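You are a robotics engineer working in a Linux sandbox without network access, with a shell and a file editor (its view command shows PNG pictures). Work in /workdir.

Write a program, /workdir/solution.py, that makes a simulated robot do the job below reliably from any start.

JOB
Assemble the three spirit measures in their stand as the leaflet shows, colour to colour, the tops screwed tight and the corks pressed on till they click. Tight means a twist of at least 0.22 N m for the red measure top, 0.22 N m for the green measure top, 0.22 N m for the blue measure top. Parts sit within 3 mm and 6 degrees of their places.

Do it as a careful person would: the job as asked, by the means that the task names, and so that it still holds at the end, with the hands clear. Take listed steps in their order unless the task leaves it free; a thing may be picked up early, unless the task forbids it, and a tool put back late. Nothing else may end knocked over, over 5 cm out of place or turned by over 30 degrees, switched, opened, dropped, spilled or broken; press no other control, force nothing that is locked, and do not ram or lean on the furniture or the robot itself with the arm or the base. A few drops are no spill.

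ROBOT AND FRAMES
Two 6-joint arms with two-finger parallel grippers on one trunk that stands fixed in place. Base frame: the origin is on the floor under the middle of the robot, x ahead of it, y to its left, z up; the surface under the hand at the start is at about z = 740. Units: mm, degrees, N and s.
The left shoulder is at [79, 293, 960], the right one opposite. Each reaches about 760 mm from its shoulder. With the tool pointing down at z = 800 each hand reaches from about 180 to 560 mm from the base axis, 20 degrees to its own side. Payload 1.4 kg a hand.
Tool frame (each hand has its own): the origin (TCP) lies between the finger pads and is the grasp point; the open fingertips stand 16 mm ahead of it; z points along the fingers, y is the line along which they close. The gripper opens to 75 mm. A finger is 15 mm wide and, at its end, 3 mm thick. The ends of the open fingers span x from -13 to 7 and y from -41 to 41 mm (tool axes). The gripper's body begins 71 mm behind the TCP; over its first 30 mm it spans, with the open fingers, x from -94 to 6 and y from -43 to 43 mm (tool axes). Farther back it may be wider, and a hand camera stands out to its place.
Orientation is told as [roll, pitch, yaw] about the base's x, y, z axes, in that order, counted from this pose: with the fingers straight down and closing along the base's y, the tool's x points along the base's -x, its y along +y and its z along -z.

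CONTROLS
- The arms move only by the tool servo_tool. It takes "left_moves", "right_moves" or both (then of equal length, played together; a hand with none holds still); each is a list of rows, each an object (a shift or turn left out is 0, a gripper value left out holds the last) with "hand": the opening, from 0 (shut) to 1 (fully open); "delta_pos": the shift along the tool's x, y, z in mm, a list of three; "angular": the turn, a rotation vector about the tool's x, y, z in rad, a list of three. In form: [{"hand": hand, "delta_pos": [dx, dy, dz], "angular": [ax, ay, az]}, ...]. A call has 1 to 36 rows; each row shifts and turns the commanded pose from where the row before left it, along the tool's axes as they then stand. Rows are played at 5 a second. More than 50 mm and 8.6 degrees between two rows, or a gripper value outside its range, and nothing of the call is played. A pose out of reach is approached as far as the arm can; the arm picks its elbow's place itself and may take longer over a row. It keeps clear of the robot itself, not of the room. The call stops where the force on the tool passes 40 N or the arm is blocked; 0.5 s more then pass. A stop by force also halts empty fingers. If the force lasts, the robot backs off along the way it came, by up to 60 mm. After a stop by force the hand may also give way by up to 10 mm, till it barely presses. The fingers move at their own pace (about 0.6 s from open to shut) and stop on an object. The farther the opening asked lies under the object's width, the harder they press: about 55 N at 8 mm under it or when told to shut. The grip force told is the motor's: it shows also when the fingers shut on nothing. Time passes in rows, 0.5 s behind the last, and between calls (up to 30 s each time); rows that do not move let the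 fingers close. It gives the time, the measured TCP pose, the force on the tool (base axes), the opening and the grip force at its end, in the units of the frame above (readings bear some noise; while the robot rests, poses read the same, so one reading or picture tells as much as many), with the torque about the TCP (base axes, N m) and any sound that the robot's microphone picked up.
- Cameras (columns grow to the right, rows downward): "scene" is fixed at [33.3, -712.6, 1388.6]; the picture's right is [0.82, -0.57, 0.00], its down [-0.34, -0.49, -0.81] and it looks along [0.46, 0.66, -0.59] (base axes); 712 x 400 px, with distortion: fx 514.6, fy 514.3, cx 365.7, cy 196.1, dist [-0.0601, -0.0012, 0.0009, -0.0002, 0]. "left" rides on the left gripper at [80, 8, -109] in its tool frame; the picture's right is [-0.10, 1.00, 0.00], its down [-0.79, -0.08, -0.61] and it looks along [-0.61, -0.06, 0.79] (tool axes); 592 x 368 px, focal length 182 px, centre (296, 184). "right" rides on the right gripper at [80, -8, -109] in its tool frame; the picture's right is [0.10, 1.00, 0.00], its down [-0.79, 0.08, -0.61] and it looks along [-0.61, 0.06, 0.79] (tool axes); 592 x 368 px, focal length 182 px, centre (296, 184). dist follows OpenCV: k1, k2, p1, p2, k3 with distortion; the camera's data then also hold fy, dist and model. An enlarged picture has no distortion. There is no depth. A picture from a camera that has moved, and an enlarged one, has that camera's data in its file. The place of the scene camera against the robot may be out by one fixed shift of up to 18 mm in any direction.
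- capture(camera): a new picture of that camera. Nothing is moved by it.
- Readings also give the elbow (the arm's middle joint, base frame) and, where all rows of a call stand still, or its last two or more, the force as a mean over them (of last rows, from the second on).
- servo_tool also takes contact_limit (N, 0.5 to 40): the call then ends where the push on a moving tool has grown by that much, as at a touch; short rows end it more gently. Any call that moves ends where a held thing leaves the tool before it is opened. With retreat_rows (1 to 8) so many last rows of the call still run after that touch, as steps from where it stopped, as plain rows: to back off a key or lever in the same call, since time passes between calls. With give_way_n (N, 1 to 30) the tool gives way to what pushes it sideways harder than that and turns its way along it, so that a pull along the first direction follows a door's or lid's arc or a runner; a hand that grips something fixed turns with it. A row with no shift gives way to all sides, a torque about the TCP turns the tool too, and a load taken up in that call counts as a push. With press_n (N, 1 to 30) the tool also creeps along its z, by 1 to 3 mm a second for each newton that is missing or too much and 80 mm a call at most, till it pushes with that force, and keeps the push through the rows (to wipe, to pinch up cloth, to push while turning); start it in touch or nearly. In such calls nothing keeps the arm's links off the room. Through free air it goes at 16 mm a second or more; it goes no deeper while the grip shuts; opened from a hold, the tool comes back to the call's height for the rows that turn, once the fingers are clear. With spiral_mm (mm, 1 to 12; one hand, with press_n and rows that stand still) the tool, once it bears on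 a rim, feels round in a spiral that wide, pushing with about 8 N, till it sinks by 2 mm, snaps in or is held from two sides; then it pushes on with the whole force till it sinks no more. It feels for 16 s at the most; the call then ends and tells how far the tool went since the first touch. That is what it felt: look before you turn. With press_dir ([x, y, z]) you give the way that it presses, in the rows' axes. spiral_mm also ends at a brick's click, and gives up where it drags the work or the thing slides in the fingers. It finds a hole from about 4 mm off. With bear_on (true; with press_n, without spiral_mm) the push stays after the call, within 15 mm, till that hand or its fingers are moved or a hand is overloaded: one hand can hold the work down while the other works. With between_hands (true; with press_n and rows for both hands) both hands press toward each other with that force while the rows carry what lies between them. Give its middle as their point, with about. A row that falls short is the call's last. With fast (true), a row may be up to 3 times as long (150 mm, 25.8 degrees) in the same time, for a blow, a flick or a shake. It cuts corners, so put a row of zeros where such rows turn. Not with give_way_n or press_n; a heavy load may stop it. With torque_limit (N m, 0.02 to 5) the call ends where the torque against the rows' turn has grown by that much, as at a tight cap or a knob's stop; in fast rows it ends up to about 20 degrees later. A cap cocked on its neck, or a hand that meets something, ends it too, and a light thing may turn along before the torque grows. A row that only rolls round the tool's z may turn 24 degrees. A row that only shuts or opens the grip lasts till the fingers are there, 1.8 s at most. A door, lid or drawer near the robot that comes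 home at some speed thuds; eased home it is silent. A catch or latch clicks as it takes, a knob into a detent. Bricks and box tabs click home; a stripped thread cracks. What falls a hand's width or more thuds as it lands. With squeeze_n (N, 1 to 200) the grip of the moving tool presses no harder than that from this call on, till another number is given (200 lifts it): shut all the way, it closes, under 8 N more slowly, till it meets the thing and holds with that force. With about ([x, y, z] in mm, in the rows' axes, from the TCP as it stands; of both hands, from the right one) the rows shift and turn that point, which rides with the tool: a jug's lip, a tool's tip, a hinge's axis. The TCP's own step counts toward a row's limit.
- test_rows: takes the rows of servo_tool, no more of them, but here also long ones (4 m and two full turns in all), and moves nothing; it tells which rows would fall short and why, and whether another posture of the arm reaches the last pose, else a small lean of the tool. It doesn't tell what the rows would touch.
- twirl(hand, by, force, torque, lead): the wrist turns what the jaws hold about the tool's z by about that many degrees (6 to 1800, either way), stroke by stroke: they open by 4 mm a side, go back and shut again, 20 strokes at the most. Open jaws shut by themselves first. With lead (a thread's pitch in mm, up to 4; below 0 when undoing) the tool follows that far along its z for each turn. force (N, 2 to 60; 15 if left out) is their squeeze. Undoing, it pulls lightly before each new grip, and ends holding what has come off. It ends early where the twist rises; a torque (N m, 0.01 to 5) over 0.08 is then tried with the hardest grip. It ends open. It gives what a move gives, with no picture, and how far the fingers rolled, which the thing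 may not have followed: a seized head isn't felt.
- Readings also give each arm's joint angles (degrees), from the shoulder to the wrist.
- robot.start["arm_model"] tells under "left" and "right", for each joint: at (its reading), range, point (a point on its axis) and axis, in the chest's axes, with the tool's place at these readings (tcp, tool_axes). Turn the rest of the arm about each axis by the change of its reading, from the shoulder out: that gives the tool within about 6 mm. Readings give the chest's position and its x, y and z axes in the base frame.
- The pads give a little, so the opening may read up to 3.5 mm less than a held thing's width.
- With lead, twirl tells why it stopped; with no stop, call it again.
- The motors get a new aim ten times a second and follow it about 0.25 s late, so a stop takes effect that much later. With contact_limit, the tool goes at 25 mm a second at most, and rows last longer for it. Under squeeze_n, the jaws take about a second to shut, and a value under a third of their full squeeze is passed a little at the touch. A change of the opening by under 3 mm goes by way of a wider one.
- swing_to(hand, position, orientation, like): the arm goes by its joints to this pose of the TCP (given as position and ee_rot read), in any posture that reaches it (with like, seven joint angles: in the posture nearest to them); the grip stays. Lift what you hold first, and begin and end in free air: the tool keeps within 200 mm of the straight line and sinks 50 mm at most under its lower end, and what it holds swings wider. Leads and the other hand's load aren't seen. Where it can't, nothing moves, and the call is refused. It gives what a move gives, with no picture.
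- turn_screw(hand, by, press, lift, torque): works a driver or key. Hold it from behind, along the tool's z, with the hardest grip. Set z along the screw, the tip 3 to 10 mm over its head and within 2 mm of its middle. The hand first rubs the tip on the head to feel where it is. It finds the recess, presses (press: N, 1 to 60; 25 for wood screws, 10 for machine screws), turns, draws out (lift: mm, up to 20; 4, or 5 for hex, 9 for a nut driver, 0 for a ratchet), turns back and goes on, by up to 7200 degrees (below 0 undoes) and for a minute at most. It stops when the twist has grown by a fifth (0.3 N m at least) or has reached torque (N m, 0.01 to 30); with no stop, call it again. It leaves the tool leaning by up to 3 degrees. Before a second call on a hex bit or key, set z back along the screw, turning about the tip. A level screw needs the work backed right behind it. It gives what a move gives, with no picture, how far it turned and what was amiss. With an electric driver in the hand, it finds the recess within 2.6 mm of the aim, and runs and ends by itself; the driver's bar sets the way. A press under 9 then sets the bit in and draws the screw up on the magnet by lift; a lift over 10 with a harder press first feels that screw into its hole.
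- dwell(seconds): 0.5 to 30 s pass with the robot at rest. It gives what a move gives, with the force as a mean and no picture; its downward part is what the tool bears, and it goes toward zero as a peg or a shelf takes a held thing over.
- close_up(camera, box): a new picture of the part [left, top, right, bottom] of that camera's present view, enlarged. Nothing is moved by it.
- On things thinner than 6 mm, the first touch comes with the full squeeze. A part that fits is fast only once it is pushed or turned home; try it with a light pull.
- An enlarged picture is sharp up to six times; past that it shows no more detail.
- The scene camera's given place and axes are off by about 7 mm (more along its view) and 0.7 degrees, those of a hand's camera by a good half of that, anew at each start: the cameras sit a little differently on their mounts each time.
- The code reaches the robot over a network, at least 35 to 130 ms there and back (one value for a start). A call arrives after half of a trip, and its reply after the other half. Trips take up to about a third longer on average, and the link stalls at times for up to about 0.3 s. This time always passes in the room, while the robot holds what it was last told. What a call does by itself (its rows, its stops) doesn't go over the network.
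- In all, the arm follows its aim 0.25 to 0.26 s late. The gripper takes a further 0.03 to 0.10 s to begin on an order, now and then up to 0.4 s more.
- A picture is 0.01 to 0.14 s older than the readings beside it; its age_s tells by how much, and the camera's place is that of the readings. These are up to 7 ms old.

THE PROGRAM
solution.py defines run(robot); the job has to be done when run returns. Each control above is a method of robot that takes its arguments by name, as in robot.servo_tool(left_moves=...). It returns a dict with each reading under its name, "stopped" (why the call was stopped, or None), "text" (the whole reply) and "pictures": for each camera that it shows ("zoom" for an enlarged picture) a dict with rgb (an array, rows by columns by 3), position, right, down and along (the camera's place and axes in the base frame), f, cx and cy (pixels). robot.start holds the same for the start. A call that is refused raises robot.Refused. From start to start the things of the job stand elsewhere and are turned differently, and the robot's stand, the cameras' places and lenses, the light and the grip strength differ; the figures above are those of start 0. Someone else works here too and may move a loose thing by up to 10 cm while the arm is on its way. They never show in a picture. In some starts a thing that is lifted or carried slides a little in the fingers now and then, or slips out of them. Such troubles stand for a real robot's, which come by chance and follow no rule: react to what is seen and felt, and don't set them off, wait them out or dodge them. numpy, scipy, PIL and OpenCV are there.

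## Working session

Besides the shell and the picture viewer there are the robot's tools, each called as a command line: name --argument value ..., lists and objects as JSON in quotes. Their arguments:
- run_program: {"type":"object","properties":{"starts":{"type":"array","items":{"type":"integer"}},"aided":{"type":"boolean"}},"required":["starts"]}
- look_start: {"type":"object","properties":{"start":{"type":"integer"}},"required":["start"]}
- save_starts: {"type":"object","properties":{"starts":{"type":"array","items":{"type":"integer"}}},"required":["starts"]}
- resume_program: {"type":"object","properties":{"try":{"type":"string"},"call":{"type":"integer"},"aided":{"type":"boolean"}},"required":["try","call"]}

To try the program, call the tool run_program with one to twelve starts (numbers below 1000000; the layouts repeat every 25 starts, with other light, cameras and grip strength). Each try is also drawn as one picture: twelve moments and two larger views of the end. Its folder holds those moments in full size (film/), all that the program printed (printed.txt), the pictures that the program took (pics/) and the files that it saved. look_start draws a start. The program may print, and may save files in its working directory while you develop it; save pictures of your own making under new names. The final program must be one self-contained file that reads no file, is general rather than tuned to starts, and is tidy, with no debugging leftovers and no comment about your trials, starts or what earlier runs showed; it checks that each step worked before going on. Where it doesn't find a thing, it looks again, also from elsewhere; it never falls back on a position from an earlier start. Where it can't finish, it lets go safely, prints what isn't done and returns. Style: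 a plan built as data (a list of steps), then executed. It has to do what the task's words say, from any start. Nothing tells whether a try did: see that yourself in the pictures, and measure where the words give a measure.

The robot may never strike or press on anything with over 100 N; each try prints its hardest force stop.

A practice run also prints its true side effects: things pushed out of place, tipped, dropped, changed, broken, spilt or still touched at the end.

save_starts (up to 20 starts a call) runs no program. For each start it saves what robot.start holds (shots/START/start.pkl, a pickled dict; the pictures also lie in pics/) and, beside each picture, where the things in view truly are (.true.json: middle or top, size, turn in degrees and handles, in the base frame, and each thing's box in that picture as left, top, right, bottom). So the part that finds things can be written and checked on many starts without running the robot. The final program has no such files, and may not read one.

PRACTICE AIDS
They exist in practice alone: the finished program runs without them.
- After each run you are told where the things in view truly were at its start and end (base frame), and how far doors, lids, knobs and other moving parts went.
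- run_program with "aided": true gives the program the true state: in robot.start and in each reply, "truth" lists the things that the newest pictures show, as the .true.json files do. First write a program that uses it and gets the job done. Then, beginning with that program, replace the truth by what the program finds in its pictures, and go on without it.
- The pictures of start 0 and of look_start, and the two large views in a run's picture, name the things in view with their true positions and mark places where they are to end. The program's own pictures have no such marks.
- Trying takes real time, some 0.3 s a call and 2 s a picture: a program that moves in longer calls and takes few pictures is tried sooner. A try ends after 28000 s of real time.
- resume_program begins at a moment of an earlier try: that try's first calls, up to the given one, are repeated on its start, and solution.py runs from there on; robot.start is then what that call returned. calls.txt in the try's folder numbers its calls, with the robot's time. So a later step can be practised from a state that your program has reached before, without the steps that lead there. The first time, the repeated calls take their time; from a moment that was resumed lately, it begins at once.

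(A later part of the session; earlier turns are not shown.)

```bash
cd /workdir; cat dev/a_kin.py dev/b_vision.py
```

```text
import itertools

import numpy as np
import cv2
from scipy import ndimage
from scipy.optimize import least_squares
from scipy.spatial import ConvexHull

# ---------------------------------------------------------------- geometry and kinematics
UP = np.array([0.0, 0.0, 1.0])
DOWN = np.diag([-1.0, 1.0, -1.0])          # tool axes with the fingers straight down
SIGN = {'left': -1.0, 'right': 1.0}
UPPER, FORE, FORE_UP, WRIST, TOOL_Z, TOOL_X, HUB = 264.0, 245.0, 60.0, 74.0, 166.3, 44.0, 20.0
Q_MIN = np.radians([-145.0, -85.0, -85.0, -175.0, -85.0, -115.0])
Q_MAX = np.radians([145.0, 115.0, 83.0, -5.0, 85.0, 115.0])


def unit(v):
    return v / np.linalg.norm(v, axis=-1, keepdims=True)


def rotvec(v):
    return cv2.Rodrigues(np.asarray(v, float))[0]


def rotlog(R):
    w = 0.5 * np.array([R[2, 1] - R[1, 2], R[0, 2] - R[2, 0], R[1, 0] - R[0, 1]])
    s, c = np.linalg.norm(w), 0.5 * (np.trace(R) - 1)
    if s < 1e-7:
        return w if c > 0 else cv2.Rodrigues(R)[0].ravel()
    return w / s * np.arctan2(s, c)


def rot(axis, a):
    """Turn(s) about a base axis; a may be an array."""
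    a = np.asarray(a, float)
    R = np.zeros(a.shape + (3, 3))
    i, j = (axis + 1) % 3, (axis + 2) % 3
    R[..., axis, axis] = 1
    R[..., i, i] = R[..., j, j] = np.cos(a)
    R[..., j, i] = np.sin(a)
    R[..., i, j] = -np.sin(a)
    return R


def tool_rot(heading, lean, roll=0.0):
    """Tool axes (columns) for fingers that lean from straight down toward a heading (degrees)."""
    return rot(2, np.radians(heading)) @ rot(1, -np.radians(lean)) @ DOWN @ rot(2, np.radians(roll))


def shoulder(side):
    return np.array([60.0, -300.0 * SIGN[side], 960.0])


def chain(side, q):
    """Joint frames for joint angles q: points, axes, TCP and tool axes."""
    R1 = rot(2, q[0])
    R2, R3, R4 = R1 @ rot(1, q[1]), R1 @ rot(1, q[1] + q[2]), R1 @ rot(1, q[1] + q[2] + q[3])
    R5 = R4 @ rot(0, -q[4])
    R = R5 @ rot(2, -q[5]) @ DOWN
    p1 = shoulder(side)
    p2 = p1 + HUB * R1[:, 0]
    p3 = p2 + UPPER * R2[:, 2]
    p4 = p3 + FORE * R3[:, 0] + FORE_UP * R3[:, 2]
    p5 = p4 - WRIST * R4[:, 2]
    tcp = p5 + TOOL_Z * R[:, 2] + TOOL_X * R[:, 0]
    y = R1[:, 1]
    return np.array([p1, p2, p3, p4, p5, p5]), np.array([UP, y, y, y, -R4[:, 0], R[:, 2]]), tcp, R


def fk(side, q):
    return chain(side, q)[2:]


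def jacobian(side, q, at=None):
    points, axes, tcp, _ = chain(side, q)
    return np.vstack([np.cross(axes, (tcp if at is None else at) - points).T, axes.T])


def ik(side, p, R):
    """Joint angles for tool poses (arrays allowed) and the slack left before the arm is straight or at a limit."""
    z = R[..., 2]
    w = p - TOOL_Z * z - TOOL_X * R[..., 0] - shoulder(side)
    q1 = np.arctan2(w[..., 1], w[..., 0])
    c, s = np.cos(q1), np.sin(q1)
    out, across = z[..., 0] * c + z[..., 1] * s, -z[..., 0] * s + z[..., 1] * c
    pitch = np.arctan2(-out, -z[..., 2])
    q5 = -np.arcsin(np.clip(across, -1, 1))
    M = np.swapaxes(rot(2, q1) @ rot(1, pitch) @ rot(0, -q5), -1, -2) @ R @ DOWN
    q6 = -np.arctan2(M[..., 1, 0], M[..., 0, 0])
    r = np.hypot(w[..., 0], w[..., 1]) - HUB + WRIST * np.sin(pitch)
    h = w[..., 2] + WRIST * np.cos(pitch)
    d, fore = np.hypot(r, h), np.hypot(FORE, FORE_UP)
    bend = np.arccos(np.clip((d * d - UPPER ** 2 - fore ** 2) / (2 * UPPER * fore), -1, 1))
    q2 = np.arctan2(r, h) - np.arctan2(fore * np.sin(bend), UPPER + fore * np.cos(bend))
    q3 = bend - np.arctan2(FORE, FORE_UP)
    q = np.stack([q1, q2, q3, pitch - q2 - q3, q5, q6], -1)
    margin = np.degrees(np.minimum(q - Q_MIN, Q_MAX - q).min(-1))
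    return q, np.minimum(UPPER + fore - d, 2 * margin)


def read_joints(side, reply):
    """Joint angles from a reply, refined by the more finely told elbow and tool places."""
    a = np.radians(reply[side + '_joint angles'])
    s = SIGN[side]
    told = np.array([s * a[0], a[1], a[3] - np.pi / 2, a[4] - np.pi / 2, s * (a[5] - np.pi / 2), s * a[6]])
    points, axes, tcp, _ = chain(side, told)
    J_elbow = np.cross(axes, points[2] - points).T * [1, 1, 0, 0, 0, 0]
    A = np.vstack([np.eye(6) / np.radians(0.04), jacobian(side, told)[:3] / 0.12, J_elbow / 0.12])
    b = np.r_[np.zeros(6), (reply[side + '_position'] - tcp) / 0.12, (reply[side + '_elbow'] - points[2]) / 0.12]
    return told + np.linalg.lstsq(A, b, rcond=None)[0]


# ---------------------------------------------------------------- poses, shapes and edge fitting
TINT = {colour: unit(3 * np.eye(3, dtype=np.float32)[i] - 1) for i, colour in enumerate(('red', 'green', 'blue'))}


class Pose:
    """Axes (columns of R) and origin t of one frame in another."""

    def __init__(self, R=None, t=(0, 0, 0)):
        self.R = np.eye(3) if R is None else np.array(R, float)
        self.t = np.array(t, float)

    def __mul__(self, other):
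        return Pose(self.R @ other.R, self.R @ other.t + self.t)

    def __call__(self, points):
        return np.asarray(points, float) @ self.R.T + self.t

    def inv(self):
        return Pose(self.R.T, -self.R.T @ self.t)

    def nudged(self, shift=(0, 0, 0), turn=(0, 0, 0), about=None):
        about = self.t if about is None else about
        D = rotvec(turn)
        return Pose(D @ self.R, D @ (self.t - about) + about + shift)

    @property
    def axis(self):
        return self.R[:, 2]


def box_planes(lo, hi):
    return np.c_[np.vstack([np.eye(3), -np.eye(3)]), np.r_[hi, -np.asarray(lo, float)]]


def hull_planes(corners):
    return ConvexHull(np.asarray(corners, float)).equations * [1, 1, 1, -1]


def outline(x0, x1, y0, y1, z):
    c = [(x0, y0, z), (x1, y0, z), (x1, y1, z), (x0, y1, z)]
    return [(c[i], c[(i + 1) % 4]) for i in range(4)]


class Shape:
    """The edges that a thing shows and the solids that hide them, in the thing's own frame.

    cones: (r0, z0, r1, z1) solids round the z axis; rings: (r, z) circles; lines: (from, to);
    hulls: convex solids as planes; sides: the cones whose outline counts (all, if left out);
    bands: (r, z, way) circles with the thing's colour above (way 1) or below (way -1) them.
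    """

    def __init__(self, cones=(), rings=(), lines=(), hulls=(), sides=None, bands=(), colour=None):
        self.cones, self.lines, self.hulls, self.colour = list(cones), list(lines), list(hulls), colour
        self.rings = [band[:2] for band in bands] + list(rings)
        self.sides = self.cones if sides is None else list(sides)
        self.ways = np.zeros(len(self.rings) + len(self.lines) + 2 * len(self.sides))
        self.ways[:len(bands)] = [band[2] for band in bands]

    def hides(self, points, eye, inset=0.06):
        hidden = np.zeros(len(points), bool)
        d = eye - points
        dz = np.where(np.abs(d[:, 2]) < 1e-9, 1e-9, d[:, 2])
        for r0, z0, r1, z1 in self.cones:
            ta, tb = (z0 + inset - points[:, 2]) / dz, (z1 - inset - points[:, 2]) / dz
            lo, hi = np.maximum(np.minimum(ta, tb), 0), np.minimum(np.maximum(ta, tb), 1)
            k = (r1 - r0) / (z1 - z0)
            r, dr = r0 - inset + k * (points[:, 2] - z0), k * dz
            a = d[:, 0] ** 2 + d[:, 1] ** 2 - dr ** 2
            b = d[:, 0] * points[:, 0] + d[:, 1] * points[:, 1] - r * dr
            c = points[:, 0] ** 2 + points[:, 1] ** 2 - r ** 2
            t = np.stack([lo, hi, np.clip(-b / np.maximum(a, 1e-9), lo, hi)])
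            hidden |= (lo < hi) & ((a * t * t + 2 * b * t + c).min(0) < 0)
        for planes in self.hulls:
            a, b = points @ planes[:, :3].T - planes[:, 3] + inset, d @ planes[:, :3].T
            t = -a / np.where(np.abs(b) < 1e-9, 1e-9, b)
            enter = np.where(b <= -1e-9, t, 0).max(1)
            hidden |= np.maximum(enter, 0) < np.minimum(np.where(b > -1e-9, t, 1).min(1), 1)
        return hidden

    def all_edges(self, eye, counts=None, spacing=1.0):
        """Points on the edges as seen from eye, their tangents and the number of the edge."""
        segments = [np.array(line, float) for line in self.lines]
        toward, far = np.arctan2(eye[1], eye[0]), np.hypot(eye[0], eye[1])
        for r0, z0, r1, z1 in self.sides:
            half = np.arccos(np.clip((r0 + (r1 - r0) * (eye[2] - z0) / (z1 - z0)) / far, -1, 1))
            for a in (toward - half, toward + half):
                segments.append(np.array([[r * np.cos(a), r * np.sin(a), z] for r, z in ((r0, z0), (r1, z1))]))
        if counts is None:
            lengths = [2 * np.pi * r for r, _ in self.rings] + [np.linalg.norm(b - a) for a, b in segments]
            counts = [max(2, int(length / spacing)) for length in lengths]
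        points, tangents = [], []
        for (r, z), n in zip(self.rings, counts):
            a = toward + (np.arange(n) + 0.5) * 2 * np.pi / n
            points.append(np.c_[r * np.cos(a), r * np.sin(a), np.full(n, z)])
            tangents.append(np.c_[-np.sin(a), np.cos(a), np.zeros(n)])
        for (a, b), n in zip(segments, counts[len(self.rings):]):
            points.append(a + (b - a) * ((np.arange(n) + 0.5) / n)[:, None])
            tangents.append(np.tile(unit(b - a), (n, 1)))
        return np.vstack(points), np.vstack(tangents), np.repeat(np.arange(len(counts)), counts)


class View:
    """A picture with its camera's pose (columns: right, down, along) and its edge maps."""

    def __init__(self, rgb, pose, f, cx, cy, screens=()):
        self.rgb, self.pose, self.f, self.centre = rgb, pose, f, np.array([cx, cy]) - 0.5
        self.size = np.array(rgb.shape[1::-1])
        self.screens = list(screens)      # (shape, pose) of the things that may stand in the way
        self._slopes, self._fields, self._half = {}, {}, None

    def halved(self):
        if self._half is None:
            w, h = self.size // 2
            rgb = cv2.resize(self.rgb[:2 * h, :2 * w].astype(np.float32), (int(w), int(h)), interpolation=cv2.INTER_AREA)
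            self._half = View(rgb, self.pose, self.f / 2, *(self.centre + 0.5) / 2)
        self._half.screens = self.screens
        return self._half

    def project(self, points):
        p = (np.asarray(points, float) - self.pose.t) @ self.pose.R
        return p[..., :2] / np.maximum(p[..., 2:], 1e-3) * self.f + self.centre

    def ray(self, pixel):
        p = (np.asarray(pixel, float) - self.centre) / self.f
        return np.concatenate([p, np.ones(p.shape[:-1] + (1,))], -1) @ self.pose.R.T

    def on_level(self, pixel, z):
        d = self.ray(pixel)
        return self.pose.t + d * ((z - self.pose.t[2]) / np.minimum(d[..., 2:], -1e-6))

    def inside(self, pixels, border=3):
        return ((pixels > border) & (pixels < self.size - 1 - border)).all(-1)

    def scale(self, point):
        """Pixels to a millimetre at this point."""
        return self.f / max((point - self.pose.t) @ self.pose.axis, 20.0)

    def slopes(self, blur):
        """Colour gradients along x and y, in units of the picture's grain."""
        if blur not in self._slopes:
            image = cv2.GaussianBlur(np.sqrt(self.rgb.astype(np.float32) + 6), (0, 0), blur)
            gx, gy = (cv2.Sobel(image, cv2.CV_32F, i, 1 - i, ksize=3) / 8 for i in (1, 0))
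            grain = np.median(np.sqrt((gx[::3, ::3] ** 2 + gy[::3, ::3] ** 2).sum(-1))) + 0.012 / blur
            self._slopes[blur] = gx / grain, gy / grain
        return self._slopes[blur]

    def field(self, blur, colour=None):
        """Edge directions as doubled angles or, for a colour, the way to it; of length near 1 on clear edges."""
        if (blur, colour) not in self._fields:
            gx, gy = self.slopes(max(0.8, round(0.6 * blur, 1)))
            xx, yy, xy = (gx * gx).sum(-1), (gy * gy).sum(-1), (gx * gy).sum(-1)
            if colour is None:
                level = 0.5 * (xx + yy + cv2.GaussianBlur(xx + yy, (0, 0), 1.5 * blur)) + 8
                field = np.dstack([(xx - yy) / level, 2 * xy / level])
            else:
                field = np.dstack([gx @ TINT[colour], gy @ TINT[colour]])
                field = field / np.sqrt((field ** 2).sum(-1) + 0.1 * (xx + yy) + 3)[..., None]
            self._fields[blur, colour] = cv2.GaussianBlur(field, (0, 0), 0.6 * blur)
        return self._fields[blur, colour]

    def hidden(self, points):
        hidden = np.zeros(len(points), bool)
        for other, place in self.screens:
            back = place.inv()
            hidden |= other.hides(back(points), back(self.pose.t), inset=-0.3)
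        return hidden

    def edges(self, shape, pose, pixels_apart=5.0):
        """The shape's visible edge points, in its own frame and in the picture, with their normals and numbers.

        The normals of a band point to its colour.
        """
        eye = pose.inv()(self.pose.t)
        points, tangents, which = shape.all_edges(eye, spacing=pixels_apart / self.scale(pose.t))
        world = pose(points)
        u = self.project(world)
        seen = self.inside(u) & ((world - self.pose.t) @ self.pose.axis > 15)
        seen &= ~shape.hides(points, eye) & ~self.hidden(world)
        along = self.project(world + 0.1 * tangents @ pose.R.T) - u
        length = np.linalg.norm(along, axis=1)
        seen &= length > 0.012 * self.scale(pose.t)
        normals = along[seen][:, ::-1] * [-1, 1] / length[seen, None]
        to_colour = (self.project(world + shape.ways[which, None] * pose.axis) - u)[seen]
        normals[(normals * to_colour).sum(1) < 0] *= -1
        return points[seen], u[seen], normals, which[seen]

    def nearest_edges(self, u, normals, reach, blur=1.0, colour=None, banded=False):
        """For each point the offset along its normal to the likeliest edge, and that edge's weight."""
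        steps = np.arange(-np.ceil(reach) - 1, np.ceil(reach) + 1.1, 0.5)
        tangents = normals[:, ::-1] * [1, -1]
        gx, gy = self.slopes(blur)
        across = along = 0
        for aside in (-1.5, 0, 1.5):
            at = (u[:, None] + steps[:, None] * normals[:, None] + aside * tangents[:, None]).astype(np.float32)
            sx, sy = (cv2.remap(g, at, None, cv2.INTER_CUBIC) for g in (gx, gy))
            across = across + (sx * normals[:, :1, None] + sy * normals[:, 1:, None]) / 3
            along = along + (sx * tangents[:, :1, None] + sy * tangents[:, 1:, None]) / 3
        g, off = np.linalg.norm(across, axis=-1), np.linalg.norm(along, axis=-1)
        mid = g[:, 1:-1]
        peak = (mid >= g[:, :-2]) & (mid > g[:, 2:]) & (off[:, 1:-1] < 0.5 * mid + 0.5)
        peak &= mid > 0.35 * ndimage.maximum_filter1d(g, int(12 * blur) | 1, axis=1)[:, 1:-1]
        if colour:
            peak &= ~banded[:, None] | (across[:, 1:-1] @ TINT[colour] > 0.15 * mid)
        clear = peak * mid ** 2 / (mid ** 2 + 12)
        k = (clear * mid ** 0.25 * np.exp(-0.5 * (steps[1:-1] / (0.7 * reach)) ** 2)).argmax(1)
        i = np.arange(len(u))
        a, b, c = g[i, k], g[i, k + 1], g[i, k + 2]
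        return steps[k + 1] + 0.25 * (a - c) / np.minimum(a - 2 * b + c, -1e-6) * peak[i, k], clear[i, k]


def sample(image, pixels):
    """The picture's values at the nearest pixels; zero outside it."""
    i = np.rint(pixels).astype(int)
    ok = ((i >= 0) & (i < image.shape[1::-1])).all(-1)
    return image[i[..., 1] * ok, i[..., 0] * ok] * ok[..., None]


def doubled(normals):
    return np.stack([normals[..., 0] ** 2 - normals[..., 1] ** 2, 2 * normals[..., 0] * normals[..., 1]], -1)


def search(view, shape, poses, reach, spread, keep=3):
    """Slides each pose across the view by up to reach mm, the way its spread allows; the best few as (score, pose)."""
    firm = 1 / np.array(spread[:3], float) ** 2
    scale = view.scale(poses[0].t)
    blur, n = 1.0 if scale < 2 else 1.4, int(reach * scale) + 1
    fields = [np.pad(view.field(blur, colour), ((n, n), (n, n), (0, 0))) for colour in (None, shape.colour)]
    grid = np.arange(-n, n + 1)
    penalty = 0.04 * (grid[:, None] ** 2 + grid ** 2) / n ** 2
    found = []
    for pose in poses:
        points, u, normals, which = view.edges(shape, pose, 3.0 * blur)
        if len(u) < 14:
            continue
        total, banded = 0, shape.ways[which] != 0
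        wanted = np.where(banded[:, None], normals, doubled(normals)).astype(np.float32)
        for (x, y), (c, s), band in zip(np.rint(u).astype(int), wanted, banded):
            patch = fields[int(band)][y:y + 2 * n + 1, x:x + 2 * n + 1]
            total = total + patch[..., 0] * c + patch[..., 1] * s
        total = total / len(u) - penalty
        peaks = np.argwhere(total == ndimage.maximum_filter(total, 5))
        for j, i in peaks[np.argsort(-total[tuple(peaks.T)])[:3]]:
            middle = pose(points.mean(0))
            shift = view.pose.R[:, :2] @ [grid[i], grid[j]] / view.scale(middle)
            ray = middle + shift - view.pose.t
            found.append((float(total[j, i]), pose.nudged(shift - ray * (shift @ (firm * ray)) / (ray @ (firm * ray)))))
    return sorted(found, key=lambda pair: -pair[0])[:keep]


class Fit:
    """A fitted pose, the share of its edges that the pictures bear out, and the doubt left (mm, rad)."""

    def __init__(self, pose, support, count, covariance):
        self.pose, self.support, self.count, self.covariance = pose, support, count, covariance

    @property
    def doubt(self):
        return float(np.sqrt(np.trace(self.covariance[:3, :3])))


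def refine(views, shape, pose, prior, spread, reaches=(6, 4, 3, 2, 1.5, 1.5)):
    """Moves the pose till the shape's edges lie on those of the pictures.

    prior is the pose expected, and spread how far it may be out: three shifts (mm), three turns (degrees).
    """
    stiffness = np.diag(1 / (np.asarray(spread, float) * ([1] * 3 + [np.pi / 180] * 3)) ** 2)
    for reach in reaches:
        rows, gaps, weights = [], [], []
        for view in views:
            points, u, normals, which = view.edges(shape, pose)
            if len(u) == 0:
                continue
            blur = 1.6 if reach > 3.5 else 1.0
            gap, weight = view.nearest_edges(u, normals, reach, blur, shape.colour, shape.ways[which] != 0)
            world = pose(points)
            p = (world - view.pose.t) @ view.pose.R
            slope = np.c_[normals, -(normals * p[:, :2]).sum(1) / p[:, 2]] * view.f / p[:, 2:] @ view.pose.R.T
            rows.append(np.c_[slope, np.cross(world - pose.t, slope)])
            gaps.append(gap)
            weights.append(weight)
        if sum(map(len, gaps)) < 8:
            return Fit(pose, 0.0, 0, np.linalg.inv(stiffness))
        J, gap, weight = np.vstack(rows), np.concatenate(gaps), np.concatenate(weights)
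        drift = np.r_[prior.t - pose.t, rotlog(prior.R @ pose.R.T)]
        step = np.zeros(6)
        for width in (reach, 0.6 * reach, 0.4 * reach, 0.4 * reach):
            w = weight / (1 + ((gap - J @ step) / width) ** 2) ** 2 / (0.7 * reach) ** 2
            information = J.T @ (J * w[:, None]) + stiffness
            step = np.linalg.solve(information, J.T @ (w * gap) + stiffness @ drift)
        pose = pose.nudged(step[:3], step[3:])
    support = float(np.mean(weight * np.exp(-0.5 * ((gap - J @ step) / 0.8) ** 2)))
    return Fit(pose, support, len(gap), np.linalg.inv(information))


def locate(view, shape, prior, spread, reach, variants=None, keep=6):
    """Finds the shape within reach mm of the prior pose and fits it, from coarse to fine."""
    levels = [view]
    while levels[0].scale(prior.t) > 3.0:
        levels.insert(0, levels[0].halved())
    toward = unit(prior.t - view.pose.t)
    depth = min(1.5 / np.linalg.norm(toward / spread[:3]), 0.04 * np.linalg.norm(prior.t - view.pose.t))
    poses = [pose.nudged(toward * depth * k) for pose in variants or [prior] for k in ((0, -1, 1) if depth > 2 else (0,))]
    starts = [pose for _, pose in search(levels[0], shape, poses, reach, spread, keep)] + [prior]
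    rough = [(refine([levels[0]], shape, start, Pose(start.R, prior.t), spread, (4, 3, 2, 2)), Pose(start.R, prior.t))
             for start in starts]
    fits = []
    for fit, expected in sorted(rough, key=lambda pair: -pair[0].support)[:2]:
        for level in levels[1:]:
            fit = refine([level], shape, fit.pose, expected, spread, (3, 2))
        fits.append(refine([view], shape, fit.pose, expected, spread, (1.5, 1.5)))
    return max(fits, key=lambda fit: fit.support)
```

```bash
cd /workdir; cat dev/c_shapes.py dev/d_arm.py
```

```text
# ---------------------------------------------------------------- the things
COLOURS = ('red', 'green', 'blue')
KINDS = ('body', 'spool', 'glass', 'top', 'cork')
GLASS = {'red': 36.0, 'green': 49.0, 'blue': 68.0}      # heights of the sight glasses
CUP, BOSS, ROD_OVER, DISC = 39.7, 45.0, 47.0, 14.0      # heights on a body; the rod's is added to its glass's
PITCH, FLOOR, RIM = 95.0, 6.5, 17.5                     # the stand's pockets
LABEL = np.array([-37.0, 0.0, 7.0])
SHEET = np.array([210.0, 297.0, np.radians(30.0)])      # the leaflet's half width, length and lean


def block(half_x, half_y, z0, z1):
    return np.array([[x, y, z] for x in (-half_x, half_x) for y in (-half_y, half_y) for z in (z0, z1)], float)


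def stand_shape(detail):
    lines = outline(-52, 35.2, -140, 140, FLOOR)
    hulls = [box_planes([-52, -140, -0.5], [35.2, 140, FLOOR])]
    if detail:
        lines += outline(-52, 35.2, -140, 140, -0.5)
    for y in (-PITCH, 0, PITCH):
        lines += outline(-48.05, -25.95, y - 30.1, y + 30.1, LABEL[2])
        if detail:
            lines += outline(-21.75, 21.75, y - 34.8, y + 34.8, RIM) + outline(-21.75, 21.75, y - 34.8, y + 34.8, FLOOR)
            lines += outline(-15.75, 15.75, y - 28.8, y + 28.8, FLOOR) + outline(-17.2, 17.2, y - 30.2, y + 30.2, RIM)
        for x0, x1, y0, y1 in ((-21.75, -17.2, -34.8, 34.8), (17.2, 21.75, -34.8, 34.8),
                               (-21.75, 21.75, -34.8, -30.2), (-21.75, 21.75, 30.2, 34.8)):
            hulls.append(box_planes([x0, y + y0, FLOOR], [x1, y + y1, RIM]))
    return Shape(lines=lines, hulls=hulls)


def part_shape(kind, colour, foot=True):
    h = GLASS.get(colour)
    if kind == 'body':
        tip = h + ROD_OVER
        cones = [(21, 26.1, 21, CUP), (16.45, CUP, 16.45, 42.3), (3.85, BOSS, 3.85, tip - 1),
                 (6.4, 5, 6.4, 26.1), (16.45, 42.3, 14.8, BOSS), (3.85, tip - 1, 3, tip)]
        lines = [((-23, y, 5), (23, y, 5)) for y in (-14.7, 14.7)] + [((x, -10, 5), (x, 10, 5)) for x in (-27.7, 27.7)]
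        return Shape(cones, [(21, CUP), (16.45, CUP), (14.8, BOSS), (3, tip), (3.85, tip - 10.1)], lines * foot,
                     [box_planes([-27.7, -14.7, 0], [27.7, 14.7, 5])] * foot, cones[:3], [(21, 26.1, 1)], colour)
    if kind == 'spool':
        return Shape([(10.5, 0, 10.5, 4), (7.5, 4, 7.5, 21)], [(10.5, 0), (10.5, 4), (7.5, 4), (7.5, 21), (4.25, 21)])
    if kind == 'glass':
        bands = [(20.25, 2, 1), (20.25, 4.9, -1), (20.25, h - 4.9, 1), (20.25, h - 2, -1)]
        return Shape([(20, 0, 20, h)], [(20, h), (17.7, h)], bands=bands, colour=colour)
    if kind == 'top':
        cones = [(8, DISC, 8, 32), (21.5, 0, 21.5, DISC), (8, 32, 6.8, 34)]
        return Shape(cones, [(21.5, DISC), (6.8, 34), (4.25, 34)], sides=cones[:1], bands=[(21.5, 0, 1)], colour=colour)
    return Shape([(15.5, 0, 15.5, 5), (13.2, 5, 11.5, 28)], [(15.5, 5), (11.5, 28), (8.4, 28)],
                 bands=[(15.5, 0, 1), (13.2, 5, -1)], colour=colour)


def finger_section(z):
    """How far back a finger reaches along the tool's x at this z, and how thick it is there."""
    return np.interp(z, [-64, -56, -50, -37, 0, 16], [-100, -100, -77, -52, -19, -6.5]), \
        np.interp(z, [-64, -40, -9, 16], [30, 21, 6.8, 2.8])


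def hand_shape(gap):
    """The fingers' outlines as the hand's camera sees them, and the solids of the hand."""
    lines, hulls = [], [box_planes([-100, -43, -95], [7, 43, -64])]
    for s in (1, -1):
        inner = [(5, 0, 16), (-5.9, 0, 16), (-38.9, 0, -30)]
        outer = [(7, 0.8, 16), (7, 2.5, 16), (7, 2.8, 15), (7, 6.8, -8.8), (5.2, 21, -40)]
        for run in (inner, outer[:2], outer[2:]):
            run = [(x, s * (gap / 2 + y), z) for x, y, z in run]
            lines += list(zip(run, run[1:]))
        for levels in ((16, -9), (-9, -37), (-37, -64)):
            hulls.append(hull_planes([(x, s * (gap / 2 + y), z) for z in levels for back, thick in [finger_section(z)]
                                      for x, y in ((back, 0), (back, 0.4 * thick), (7, 0), (7, thick))]))
    return Shape(lines=lines), Shape(hulls=hulls)


def hand_points(side, gap):
    """Balls (x, y, z, radius) that make up the hand, in the tool's frame."""
    balls = []
    for z in (16, 9, 0, -10, -21, -33, -46, -57):
        back, thick = finger_section(z)
        for x in np.linspace(back, 7, int((7 - back) / (7 if z > -15 else 14)) + 2):
            balls += [(x, s * (gap / 2 + y), z, 0 if z > -15 else 2) for s in (1, -1) for y in (0, thick)]
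    balls += [(x, y, -80, 20) for x in (-84, -58, -33, -8) for y in (-28, 0, 28)]
    balls += [(-44, 0, z, 36) for z in (-110, -140)] + [(-44, 0, -170, 62)]
    balls += [(x, -8 * SIGN[side], -123, 9) for x in range(-5, 70, 12)] + [(87, -8 * SIGN[side], -119, 21)]
    return np.array(balls, float)


STAND, STAND_OUTLINE = stand_shape(True), stand_shape(False)
STAND_BLOCK = block(50, 145, 0, RIM) + [-9, 0, 0]
SHEET_CORNERS = np.array([(k * np.sin(SHEET[2]), s * SHEET[0], k * np.cos(SHEET[2]))
                          for k, s in ((0, 1), (0, -1), (SHEET[1], -1), (SHEET[1], 1))])
LEAFLET = Shape(lines=list(zip(SHEET_CORNERS, np.roll(SHEET_CORNERS, 1, 0))))


class Part:
    """A part and what is known of it: its pose (origin in the middle of its underside) and where it is."""

    def __init__(self, kind, colour):
        self.kind, self.colour = kind, colour
        self.shape = part_shape(kind, None if kind == 'spool' else colour)
        self.height = max(cone[3] for cone in self.shape.cones)
        self.radius = 31.0 if kind == 'body' else max(cone[0] for cone in self.shape.cones)
        self.pose, self.place = None, 'unknown'

    def __str__(self):
        return f'spool for the {self.colour} measure' if self.kind == 'spool' else f'{self.colour} {self.kind}'

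    def block(self):
        return block(self.radius, self.radius, 0, self.height)

    def solids(self):
        """Cylinders (radius, from, to) that hold the part."""
        if self.kind == 'body':
            return [(31, 0, 5), (21, 5, BOSS), (4, BOSS, self.height)]
        return [(max(r0, r1), z0, z1) for r0, z0, r1, z1 in self.shape.cones]

    def balls(self):
        """Balls (x, y, z, radius) over the part's surface, in its own frame."""
        angles = np.arange(8) * np.pi / 4
        return np.array([(r * np.cos(a), r * np.sin(a), z, 1) for r, z0, z1 in self.solids()
                         for z in np.linspace(z0, z1, int((z1 - z0) / 20) + 2) for a in angles])


def colour_masks(rgb):
    """Where a picture is clearly red, green or blue."""
    hsv = cv2.cvtColor(cv2.GaussianBlur(rgb, (0, 0), 0.8), cv2.COLOR_RGB2HSV)
    hue, full, lit = 2 * hsv[..., 0].astype(int), hsv[..., 1], hsv[..., 2] > 28
    return {'red': lit & (full > 120) & ((hue < 14) | (hue > 335)),
            'green': lit & (full > 75) & (hue > 85) & (hue < 170),
            'blue': lit & (full > 100) & (hue > 205) & (hue < 262)}


def find_labels(view, table):
    """The stand's rough pose from its three labels, and the labels' colours from left to right."""
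    blobs = []
    for colour, mask in colour_masks(view.rgb).items():
        mask = cv2.morphologyEx(mask.astype(np.uint8), cv2.MORPH_CLOSE, np.ones((3, 3), np.uint8))
        for contour in cv2.findContours(mask, cv2.RETR_EXTERNAL, cv2.CHAIN_APPROX_SIMPLE)[0]:
            if len(contour) >= 4:
                flat = view.on_level(cv2.convexHull(contour)[:, 0], table + LABEL[2])[:, :2].astype(np.float32)
                middle, sides, _ = cv2.minAreaRect(flat)
                if 35 < max(sides) < 85 and 12 < min(sides) < 34:
                    blobs.append((colour, np.array(middle)))
    best, least = None, 25.0
    for trio in itertools.permutations(blobs, 3):
        colours, (a, b, c) = zip(*trio)
        along = a - c
        misfit = np.linalg.norm(a + c - 2 * b) + 0.5 * abs(np.linalg.norm(along) - 2 * PITCH)
        if len(set(colours)) == 3 and along[1] > abs(along[0]) and misfit < least:
            R = rot(2, np.arctan2(-along[0], along[1]))
            pose = Pose(R, np.r_[b, table + LABEL[2]] - R @ LABEL)
            farther = 2 * PITCH / np.linalg.norm(along) - 1
            best, least = (pose.nudged(farther * (pose.t - view.pose.t)), colours), misfit
    return best


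# ---------------------------------------------------------------- one arm
OPEN = 75.0
PAD = np.array([0.0, 0.0, 8.0])             # the point of the tool that is brought onto a part's axis
LAG = np.radians([0.45, 1.0, 1.0, 0.9, 0.78, 0.8])           # friction: how far a joint stays behind its aim
PLAY = np.radians([0.16, 0.08, 0.04, 0.03, 0.13, 0.07])      # backlash between a link and its motor
FLEX = np.radians([0.0, 0.06, -0.15, 0.55, 0.0, 0.0])        # sag of a link for each N m of its own weight
LEAST_STEP = np.radians([0.06, 0.3, 0.35, 0.28, 0.2, 0.2])   # a joint that breaks loose goes this far at least
STEP_DOUBT = np.radians([0.07, 0.18, 0.25, 0.18, 0.12, 0.12])
STIFFNESS = np.array([80.0, 80.0, 80.0, 10.0, 10.0, 10.0])   # N m for each radian between a joint and its aim


def nominal_mount(side):
    s = SIGN[side]
    right, along = unit(np.array([0.0972 * s, 0.9953, 0.0])), np.array([-0.6087, 0.0594 * s, 0.791])
    along = unit(along - right * (along @ right))
    return Pose(np.c_[right, np.cross(along, right), along], [80.0, -8.0 * s, -109.6])


def weight_torques(side, q):
    """What the arm's own weight puts on each joint, roughly, in N m."""
    points, axes, _, R = chain(side, q)
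    links = [(1.2, (points[1] + points[2]) / 2, 2), (1.0, (points[2] + points[3]) / 2, 3), (0.4, points[3], 3),
             (0.4, points[4], 4), (0.7, points[4] + 70 * R[:, 2], 6)]
    torques = np.zeros(6)
    for mass, centre, joints in links:
        torques[:joints] += mass * 9.81e-3 * (np.cross(centre - points, -UP) * axes).sum(1)[:joints]
    return torques


def between(a, b, share):
    return Pose(rotvec(share * rotlog(b.R @ a.R.T)) @ a.R, a.t + share * (b.t - a.t))


def eased(n):
    """Shares of a move of about n rows that begins and ends gently."""
    if n <= 2:
        return np.arange(1, n + 1) / n
    return np.interp(np.arange(1, n + 3), [0, 1, n, n + 2], [0, 0.5 / n, 1 - 0.7 / n, 1])


class Friction:
    """Each joint stays behind its aim by a band; the band's middle and width are learnt from every free move."""

    def __init__(self, side):
        self.side = side
        self.band = np.tile([0.0, 1.0], (6, 1))
        self.doubt = np.tile(np.diag([np.radians(0.3), 0.3]) ** 2, (6, 1, 1))

    def size(self, q):
        return LAG * (1 + [0, 0.075, 0.02, 0, 0, 0] * np.abs(weight_torques(self.side, q)))

    def lag(self, q, way):
        return self.band[:, 0] + way * self.band[:, 1] * self.size(q)

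    def blur(self, degrees):
        self.doubt[:, 0, 0] += (LAG * degrees) ** 2

    def learn(self, q, aim, way):
        nearly_straight = ik(self.side, *fk(self.side, aim))[1] < 25
        noise = 1.3 * STEP_DOUBT * (1 + 2 * nearly_straight * np.array([0, 1, 1, 1, 0, 0]))
        surprise = np.clip(aim - q - self.lag(q, way), -LAG, LAG)
        self.blur(0.06)
        self.doubt[:, 1, 1] += 0.015 ** 2
        for j in np.flatnonzero(way):
            slope = np.array([1.0, way[j] * self.size(q)[j]])
            gain = self.doubt[j] @ slope / (slope @ self.doubt[j] @ slope + noise[j] ** 2)
            self.band[j] += gain * surprise[j]
            self.doubt[j] -= np.outer(gain, slope @ self.doubt[j])


class Arm:
    """An arm with its calibration. Moves are planned joint by joint, so that friction can be made up for."""

    def __init__(self, robot, side):
        self.robot, self.side = robot, side
        self.offset, self.mount, self.friction = np.zeros(6), nominal_mount(side), Friction(side)
        self.hand, self.held, self.grasp = 1.0, None, None
        self.links = read_joints(side, robot.start)
        self.take(robot.start)
        self.aim, self.adrift = self.q.copy(), True

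    def take(self, reply):
        self.reply = reply
        self.q = read_joints(self.side, reply)
        self.links = np.clip(self.links, self.q - PLAY, self.q + PLAY)
        self.gap = reply[self.side + '_finger_gap']

    def sag(self, q):
        return FLEX * weight_torques(self.side, q)

    def bent(self):
        """The links' angles, but for the joints' zero errors."""
        return self.links + self.sag(self.q)

    def tool(self):
        p, R = fk(self.side, self.bent() + self.offset)
        return Pose(R, p)

    def camera(self):
        return self.tool() * self.mount

    def joints(self, pose):
        q = ik(self.side, pose.t, pose.R)[0] - self.offset
        return q - self.sag(q)

    def pose_at(self, q):
        p, R = fk(self.side, q + self.sag(q) + self.offset)
        return Pose(R, p)

    def reaches(self, R, t, slack=5.0):
        return ik(self.side, t, R)[1] > slack

    def balls(self, gap=None):
        """The hand and what it holds, as balls in the tool's frame."""
        balls = hand_points(self.side, self.gap if gap is None else gap)
        if self.held:
            own = self.held.balls()
            balls = np.vstack([balls, np.c_[self.grasp(own[:, :3]), own[:, 3]]])
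        return balls

    def play(self, aims, hands=None, **options):
        """Sends joint aims as rows. Returns why the robot stopped, or None."""
        rows, last = [], Pose(*fk(self.side, self.aim)[::-1])
        for aim, hand in zip(aims, hands or itertools.repeat(self.hand)):
            first, goal = last, Pose(*fk(self.side, aim)[::-1])
            pieces = int(max(np.linalg.norm(goal.t - last.t) / 48, np.linalg.norm(rotlog(last.R.T @ goal.R)) / 0.145)) + 1
            for i in range(pieces):
                pose = between(first, goal, (i + 1) / pieces)
                step = last.inv() * pose
                rows.append({'delta_pos': step.t.tolist(), 'angular': rotlog(step.R).tolist(), 'hand': hand})
                last = pose
        for i in range(0, len(rows), 36):
            self.take(self.robot.servo_tool(**{self.side + '_moves': rows[i:i + 36]}, **options))
            if self.reply['stopped']:
                P('STOPPED', self.reply['stopped'], self.reply[self.side + '_contact_force']) #D
                self.aim, self.adrift = self.q.copy(), True
                self.friction.blur(0.6)
                return self.reply['stopped']
        self.aim = np.array(aims[-1])
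        return None

    def strain(self, q, point, push):
        """How far the aims must lead for a downward push (N) on a point of the tool."""
        return -1e-3 * push * jacobian(self.side, q + self.offset, self.pose_at(q)(point))[2] / STIFFNESS

    def follow(self, path, rest=3, free=True, **options):
        """Takes the links along a path, each aim leading by the joint's friction and backlash."""
        path = np.vstack([self.links, path])
        ways, way = np.zeros_like(path), np.zeros(6)
        for k in range(len(path) - 1, 0, -1):
            change = path[k] - path[k - 1]
            way = np.where(np.abs(change) > 1e-5, np.sign(change), way)
            ways[k] = way
        ways[:, np.ptp(path, axis=0) < 0.4 * LEAST_STEP] = 0
        ways[0] = 0.8 * ways[1]
        aims = [q + PLAY * way + self.friction.lag(q, way) for q, way in zip(path, ways)]
        run = np.abs(np.where(ways[1:] == ways[-1], np.diff(path, axis=0), 0).sum(0))
        way = np.where(run > np.radians(0.5), ways[-1], 0)
        self.links = np.where(way != 0, path[-1] - way, self.links)
        self.friction.blur(0.25 * np.sqrt(np.abs(path[-1] - path[0]).max()))
        stopped = self.play(aims + aims[-1:] * rest, **options)
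        if free and rest and not stopped:
            LOG.append(('lag', self.side, self.q.copy(), self.aim.copy(), way.copy(), run, self.links - path[-1], self.friction.band.copy())) #D
            self.friction.learn(self.q, self.aim, way)
        return stopped

    def line(self, goal, speed=120.0, start=None):
        """Joint path for a straight move of the tool."""
        start = start or self.tool()
        length = max(np.linalg.norm(goal.t - start.t), 250 * np.linalg.norm(rotlog(goal.R @ start.R.T)))
        return [self.joints(between(start, goal, share)) for share in eased(int(5 * length / speed) + 1)]

    def move(self, goal, speed=120.0, **options):
        return self.follow(self.line(goal, speed), **options)

    def swing(self, aim):
        """Goes by the joints to an aim in free air, which also tells exactly where the aim is."""
        p, R = fk(self.side, aim)
        M = R @ DOWN
        angles = np.degrees([np.arctan2(M[2, 1], M[2, 2]), -np.arcsin(M[2, 0]), np.arctan2(M[1, 0], M[0, 0])])
        try:
            self.take(self.robot.swing_to(hand=self.side, position=p.tolist(), orientation=angles.tolist()))
        except self.robot.Refused as refusal:
            P('SWING refused', refusal) #D
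            return
        if self.adrift:
            self.friction.band[:, 0] = 0
        self.friction.blur(0.2)
        self.aim, self.adrift = (self.q.copy(), True) if self.reply['stopped'] else (aim, False)

    def relax(self):
        """Takes the strain off every joint where it stands."""
        return self.play([self.q + self.friction.lag(self.q, 0)] * 2)

    def step(self, change):
        """Moves some links by a little and leaves the others stuck where they are."""
        way = np.sign(change)
        goal = self.links + change + PLAY * way
        aim = goal + self.friction.lag(goal, way)
        loose = np.where(np.abs(change) < 1.3 * LEAST_STEP, 0.4 * LEAST_STEP * way, 0)
        was = self.links.copy() #D
        if not self.play([aim + loose, aim, aim]):
            self.friction.learn(self.q, self.aim, way)
        LOG.append(('step', self.side, change, self.links - was, aim - self.q, self.friction.band.copy())) #D

    def trim(self, shift, turn, at, slack, slant):
        """A small correction of the point at, made by the few joints that can make it best. False if none would help."""
        weights = np.diag(1 / np.array([slack[0], slack[0], slack[1], *np.radians([slack[2], slack[2], slack[3]])]))
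        weights[:2, 2] = -np.asarray(slant) / slack[0]
        J, want = weights @ jacobian(self.side, self.q + self.offset, at), weights @ np.r_[shift, turn]
        best, least = None, want @ want
        for mask in range(1, 64):
            used = [j for j in range(6) if mask >> j & 1]
            change = np.zeros(6)
            A = J[:, used]
            change[used] = np.linalg.solve(A.T @ A + 300 * np.eye(len(used)), A.T @ want)
            change[used] = np.sign(change[used]) * np.maximum(np.abs(change[used]), LEAST_STEP[used])
            cost = ((J @ change - want) ** 2).sum() + 0.25 * ((A * STEP_DOUBT[used]) ** 2).sum()
            if cost < least:
                best, least = change, cost
        if best is not None:
            self.step(best)
        return best is not None

    def settle(self, goal, at=None, slack=(0.5, 1.0, 0.8, 1.5), tries=4, slant=(0, 0)):
        """Trims the tool to a pose near by, going by the joints' readings.

        slack weighs what is left at the point at: level and upright shift (mm), tilt and turn (degrees).
        """
        at = goal.t if at is None else at
        for _ in range(tries):
            now = self.tool()
            point = now(goal.inv()(at))
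            P('      trim', at - point, (at - point)[:2] - np.array(slant) * (at - point)[2], np.degrees(rotlog(goal.R @ now.R.T))) #D
            if not self.trim(at - point, rotlog(goal.R @ now.R.T), point, slack, slant):
                break

    def slant(self, point):
        """How far a point goes sideways for each millimetre that the shoulder alone raises it."""
        way = jacobian(self.side, self.q + self.offset, point)[:3, 1]
        return way[:2] / way[2]

    def dip(self, depth, point):
        """Lowers a point by the shoulder alone, so that no other joint slips on the way."""
        angle = -depth / jacobian(self.side, self.q + self.offset, point)[2, 1]
        shares = np.linspace(0, 1, int(abs(depth) / 2.5) + 2)[1:]
        return self.follow([self.links + np.eye(6)[1] * angle * share for share in shares], 2, False)

    def grip(self, gap, **options):
        """Opens or shuts the fingers where the arm stands."""
        self.hand = float(np.clip(gap / OPEN, 0, 1))
        return self.play([self.aim] * 2, **options)

    def look(self, points=None, margin=3.0):
        """A picture of the hand's camera, enlarged to the given points."""
        wide = View(np.zeros((368, 592, 3), np.uint8), self.camera(), 181.5, 296, 184)
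        if points is not None:
            u = wide.project(points)
            lo, hi = np.clip(u.min(0) - margin, 0, wide.size), np.clip(u.max(0) + margin, 0, wide.size)
            half = np.maximum((hi - lo) / 2, wide.size / 12.2)
            middle = np.clip((lo + hi) / 2, half, wide.size - half)
        if points is None or (half / wide.size).max() > 0.42:
            shot = self.robot.capture(camera=self.side)['pictures'][self.side]
        else:
            box = np.rint(np.r_[middle - half, middle + half]).astype(int).tolist()
            shot = self.robot.close_up(camera=self.side, box=box)['pictures']['zoom']
        return View(shot['rgb'], wide.pose, shot['f'], shot['cx'], shot['cy'], [(hand_shape(self.gap)[1], self.tool())])
```

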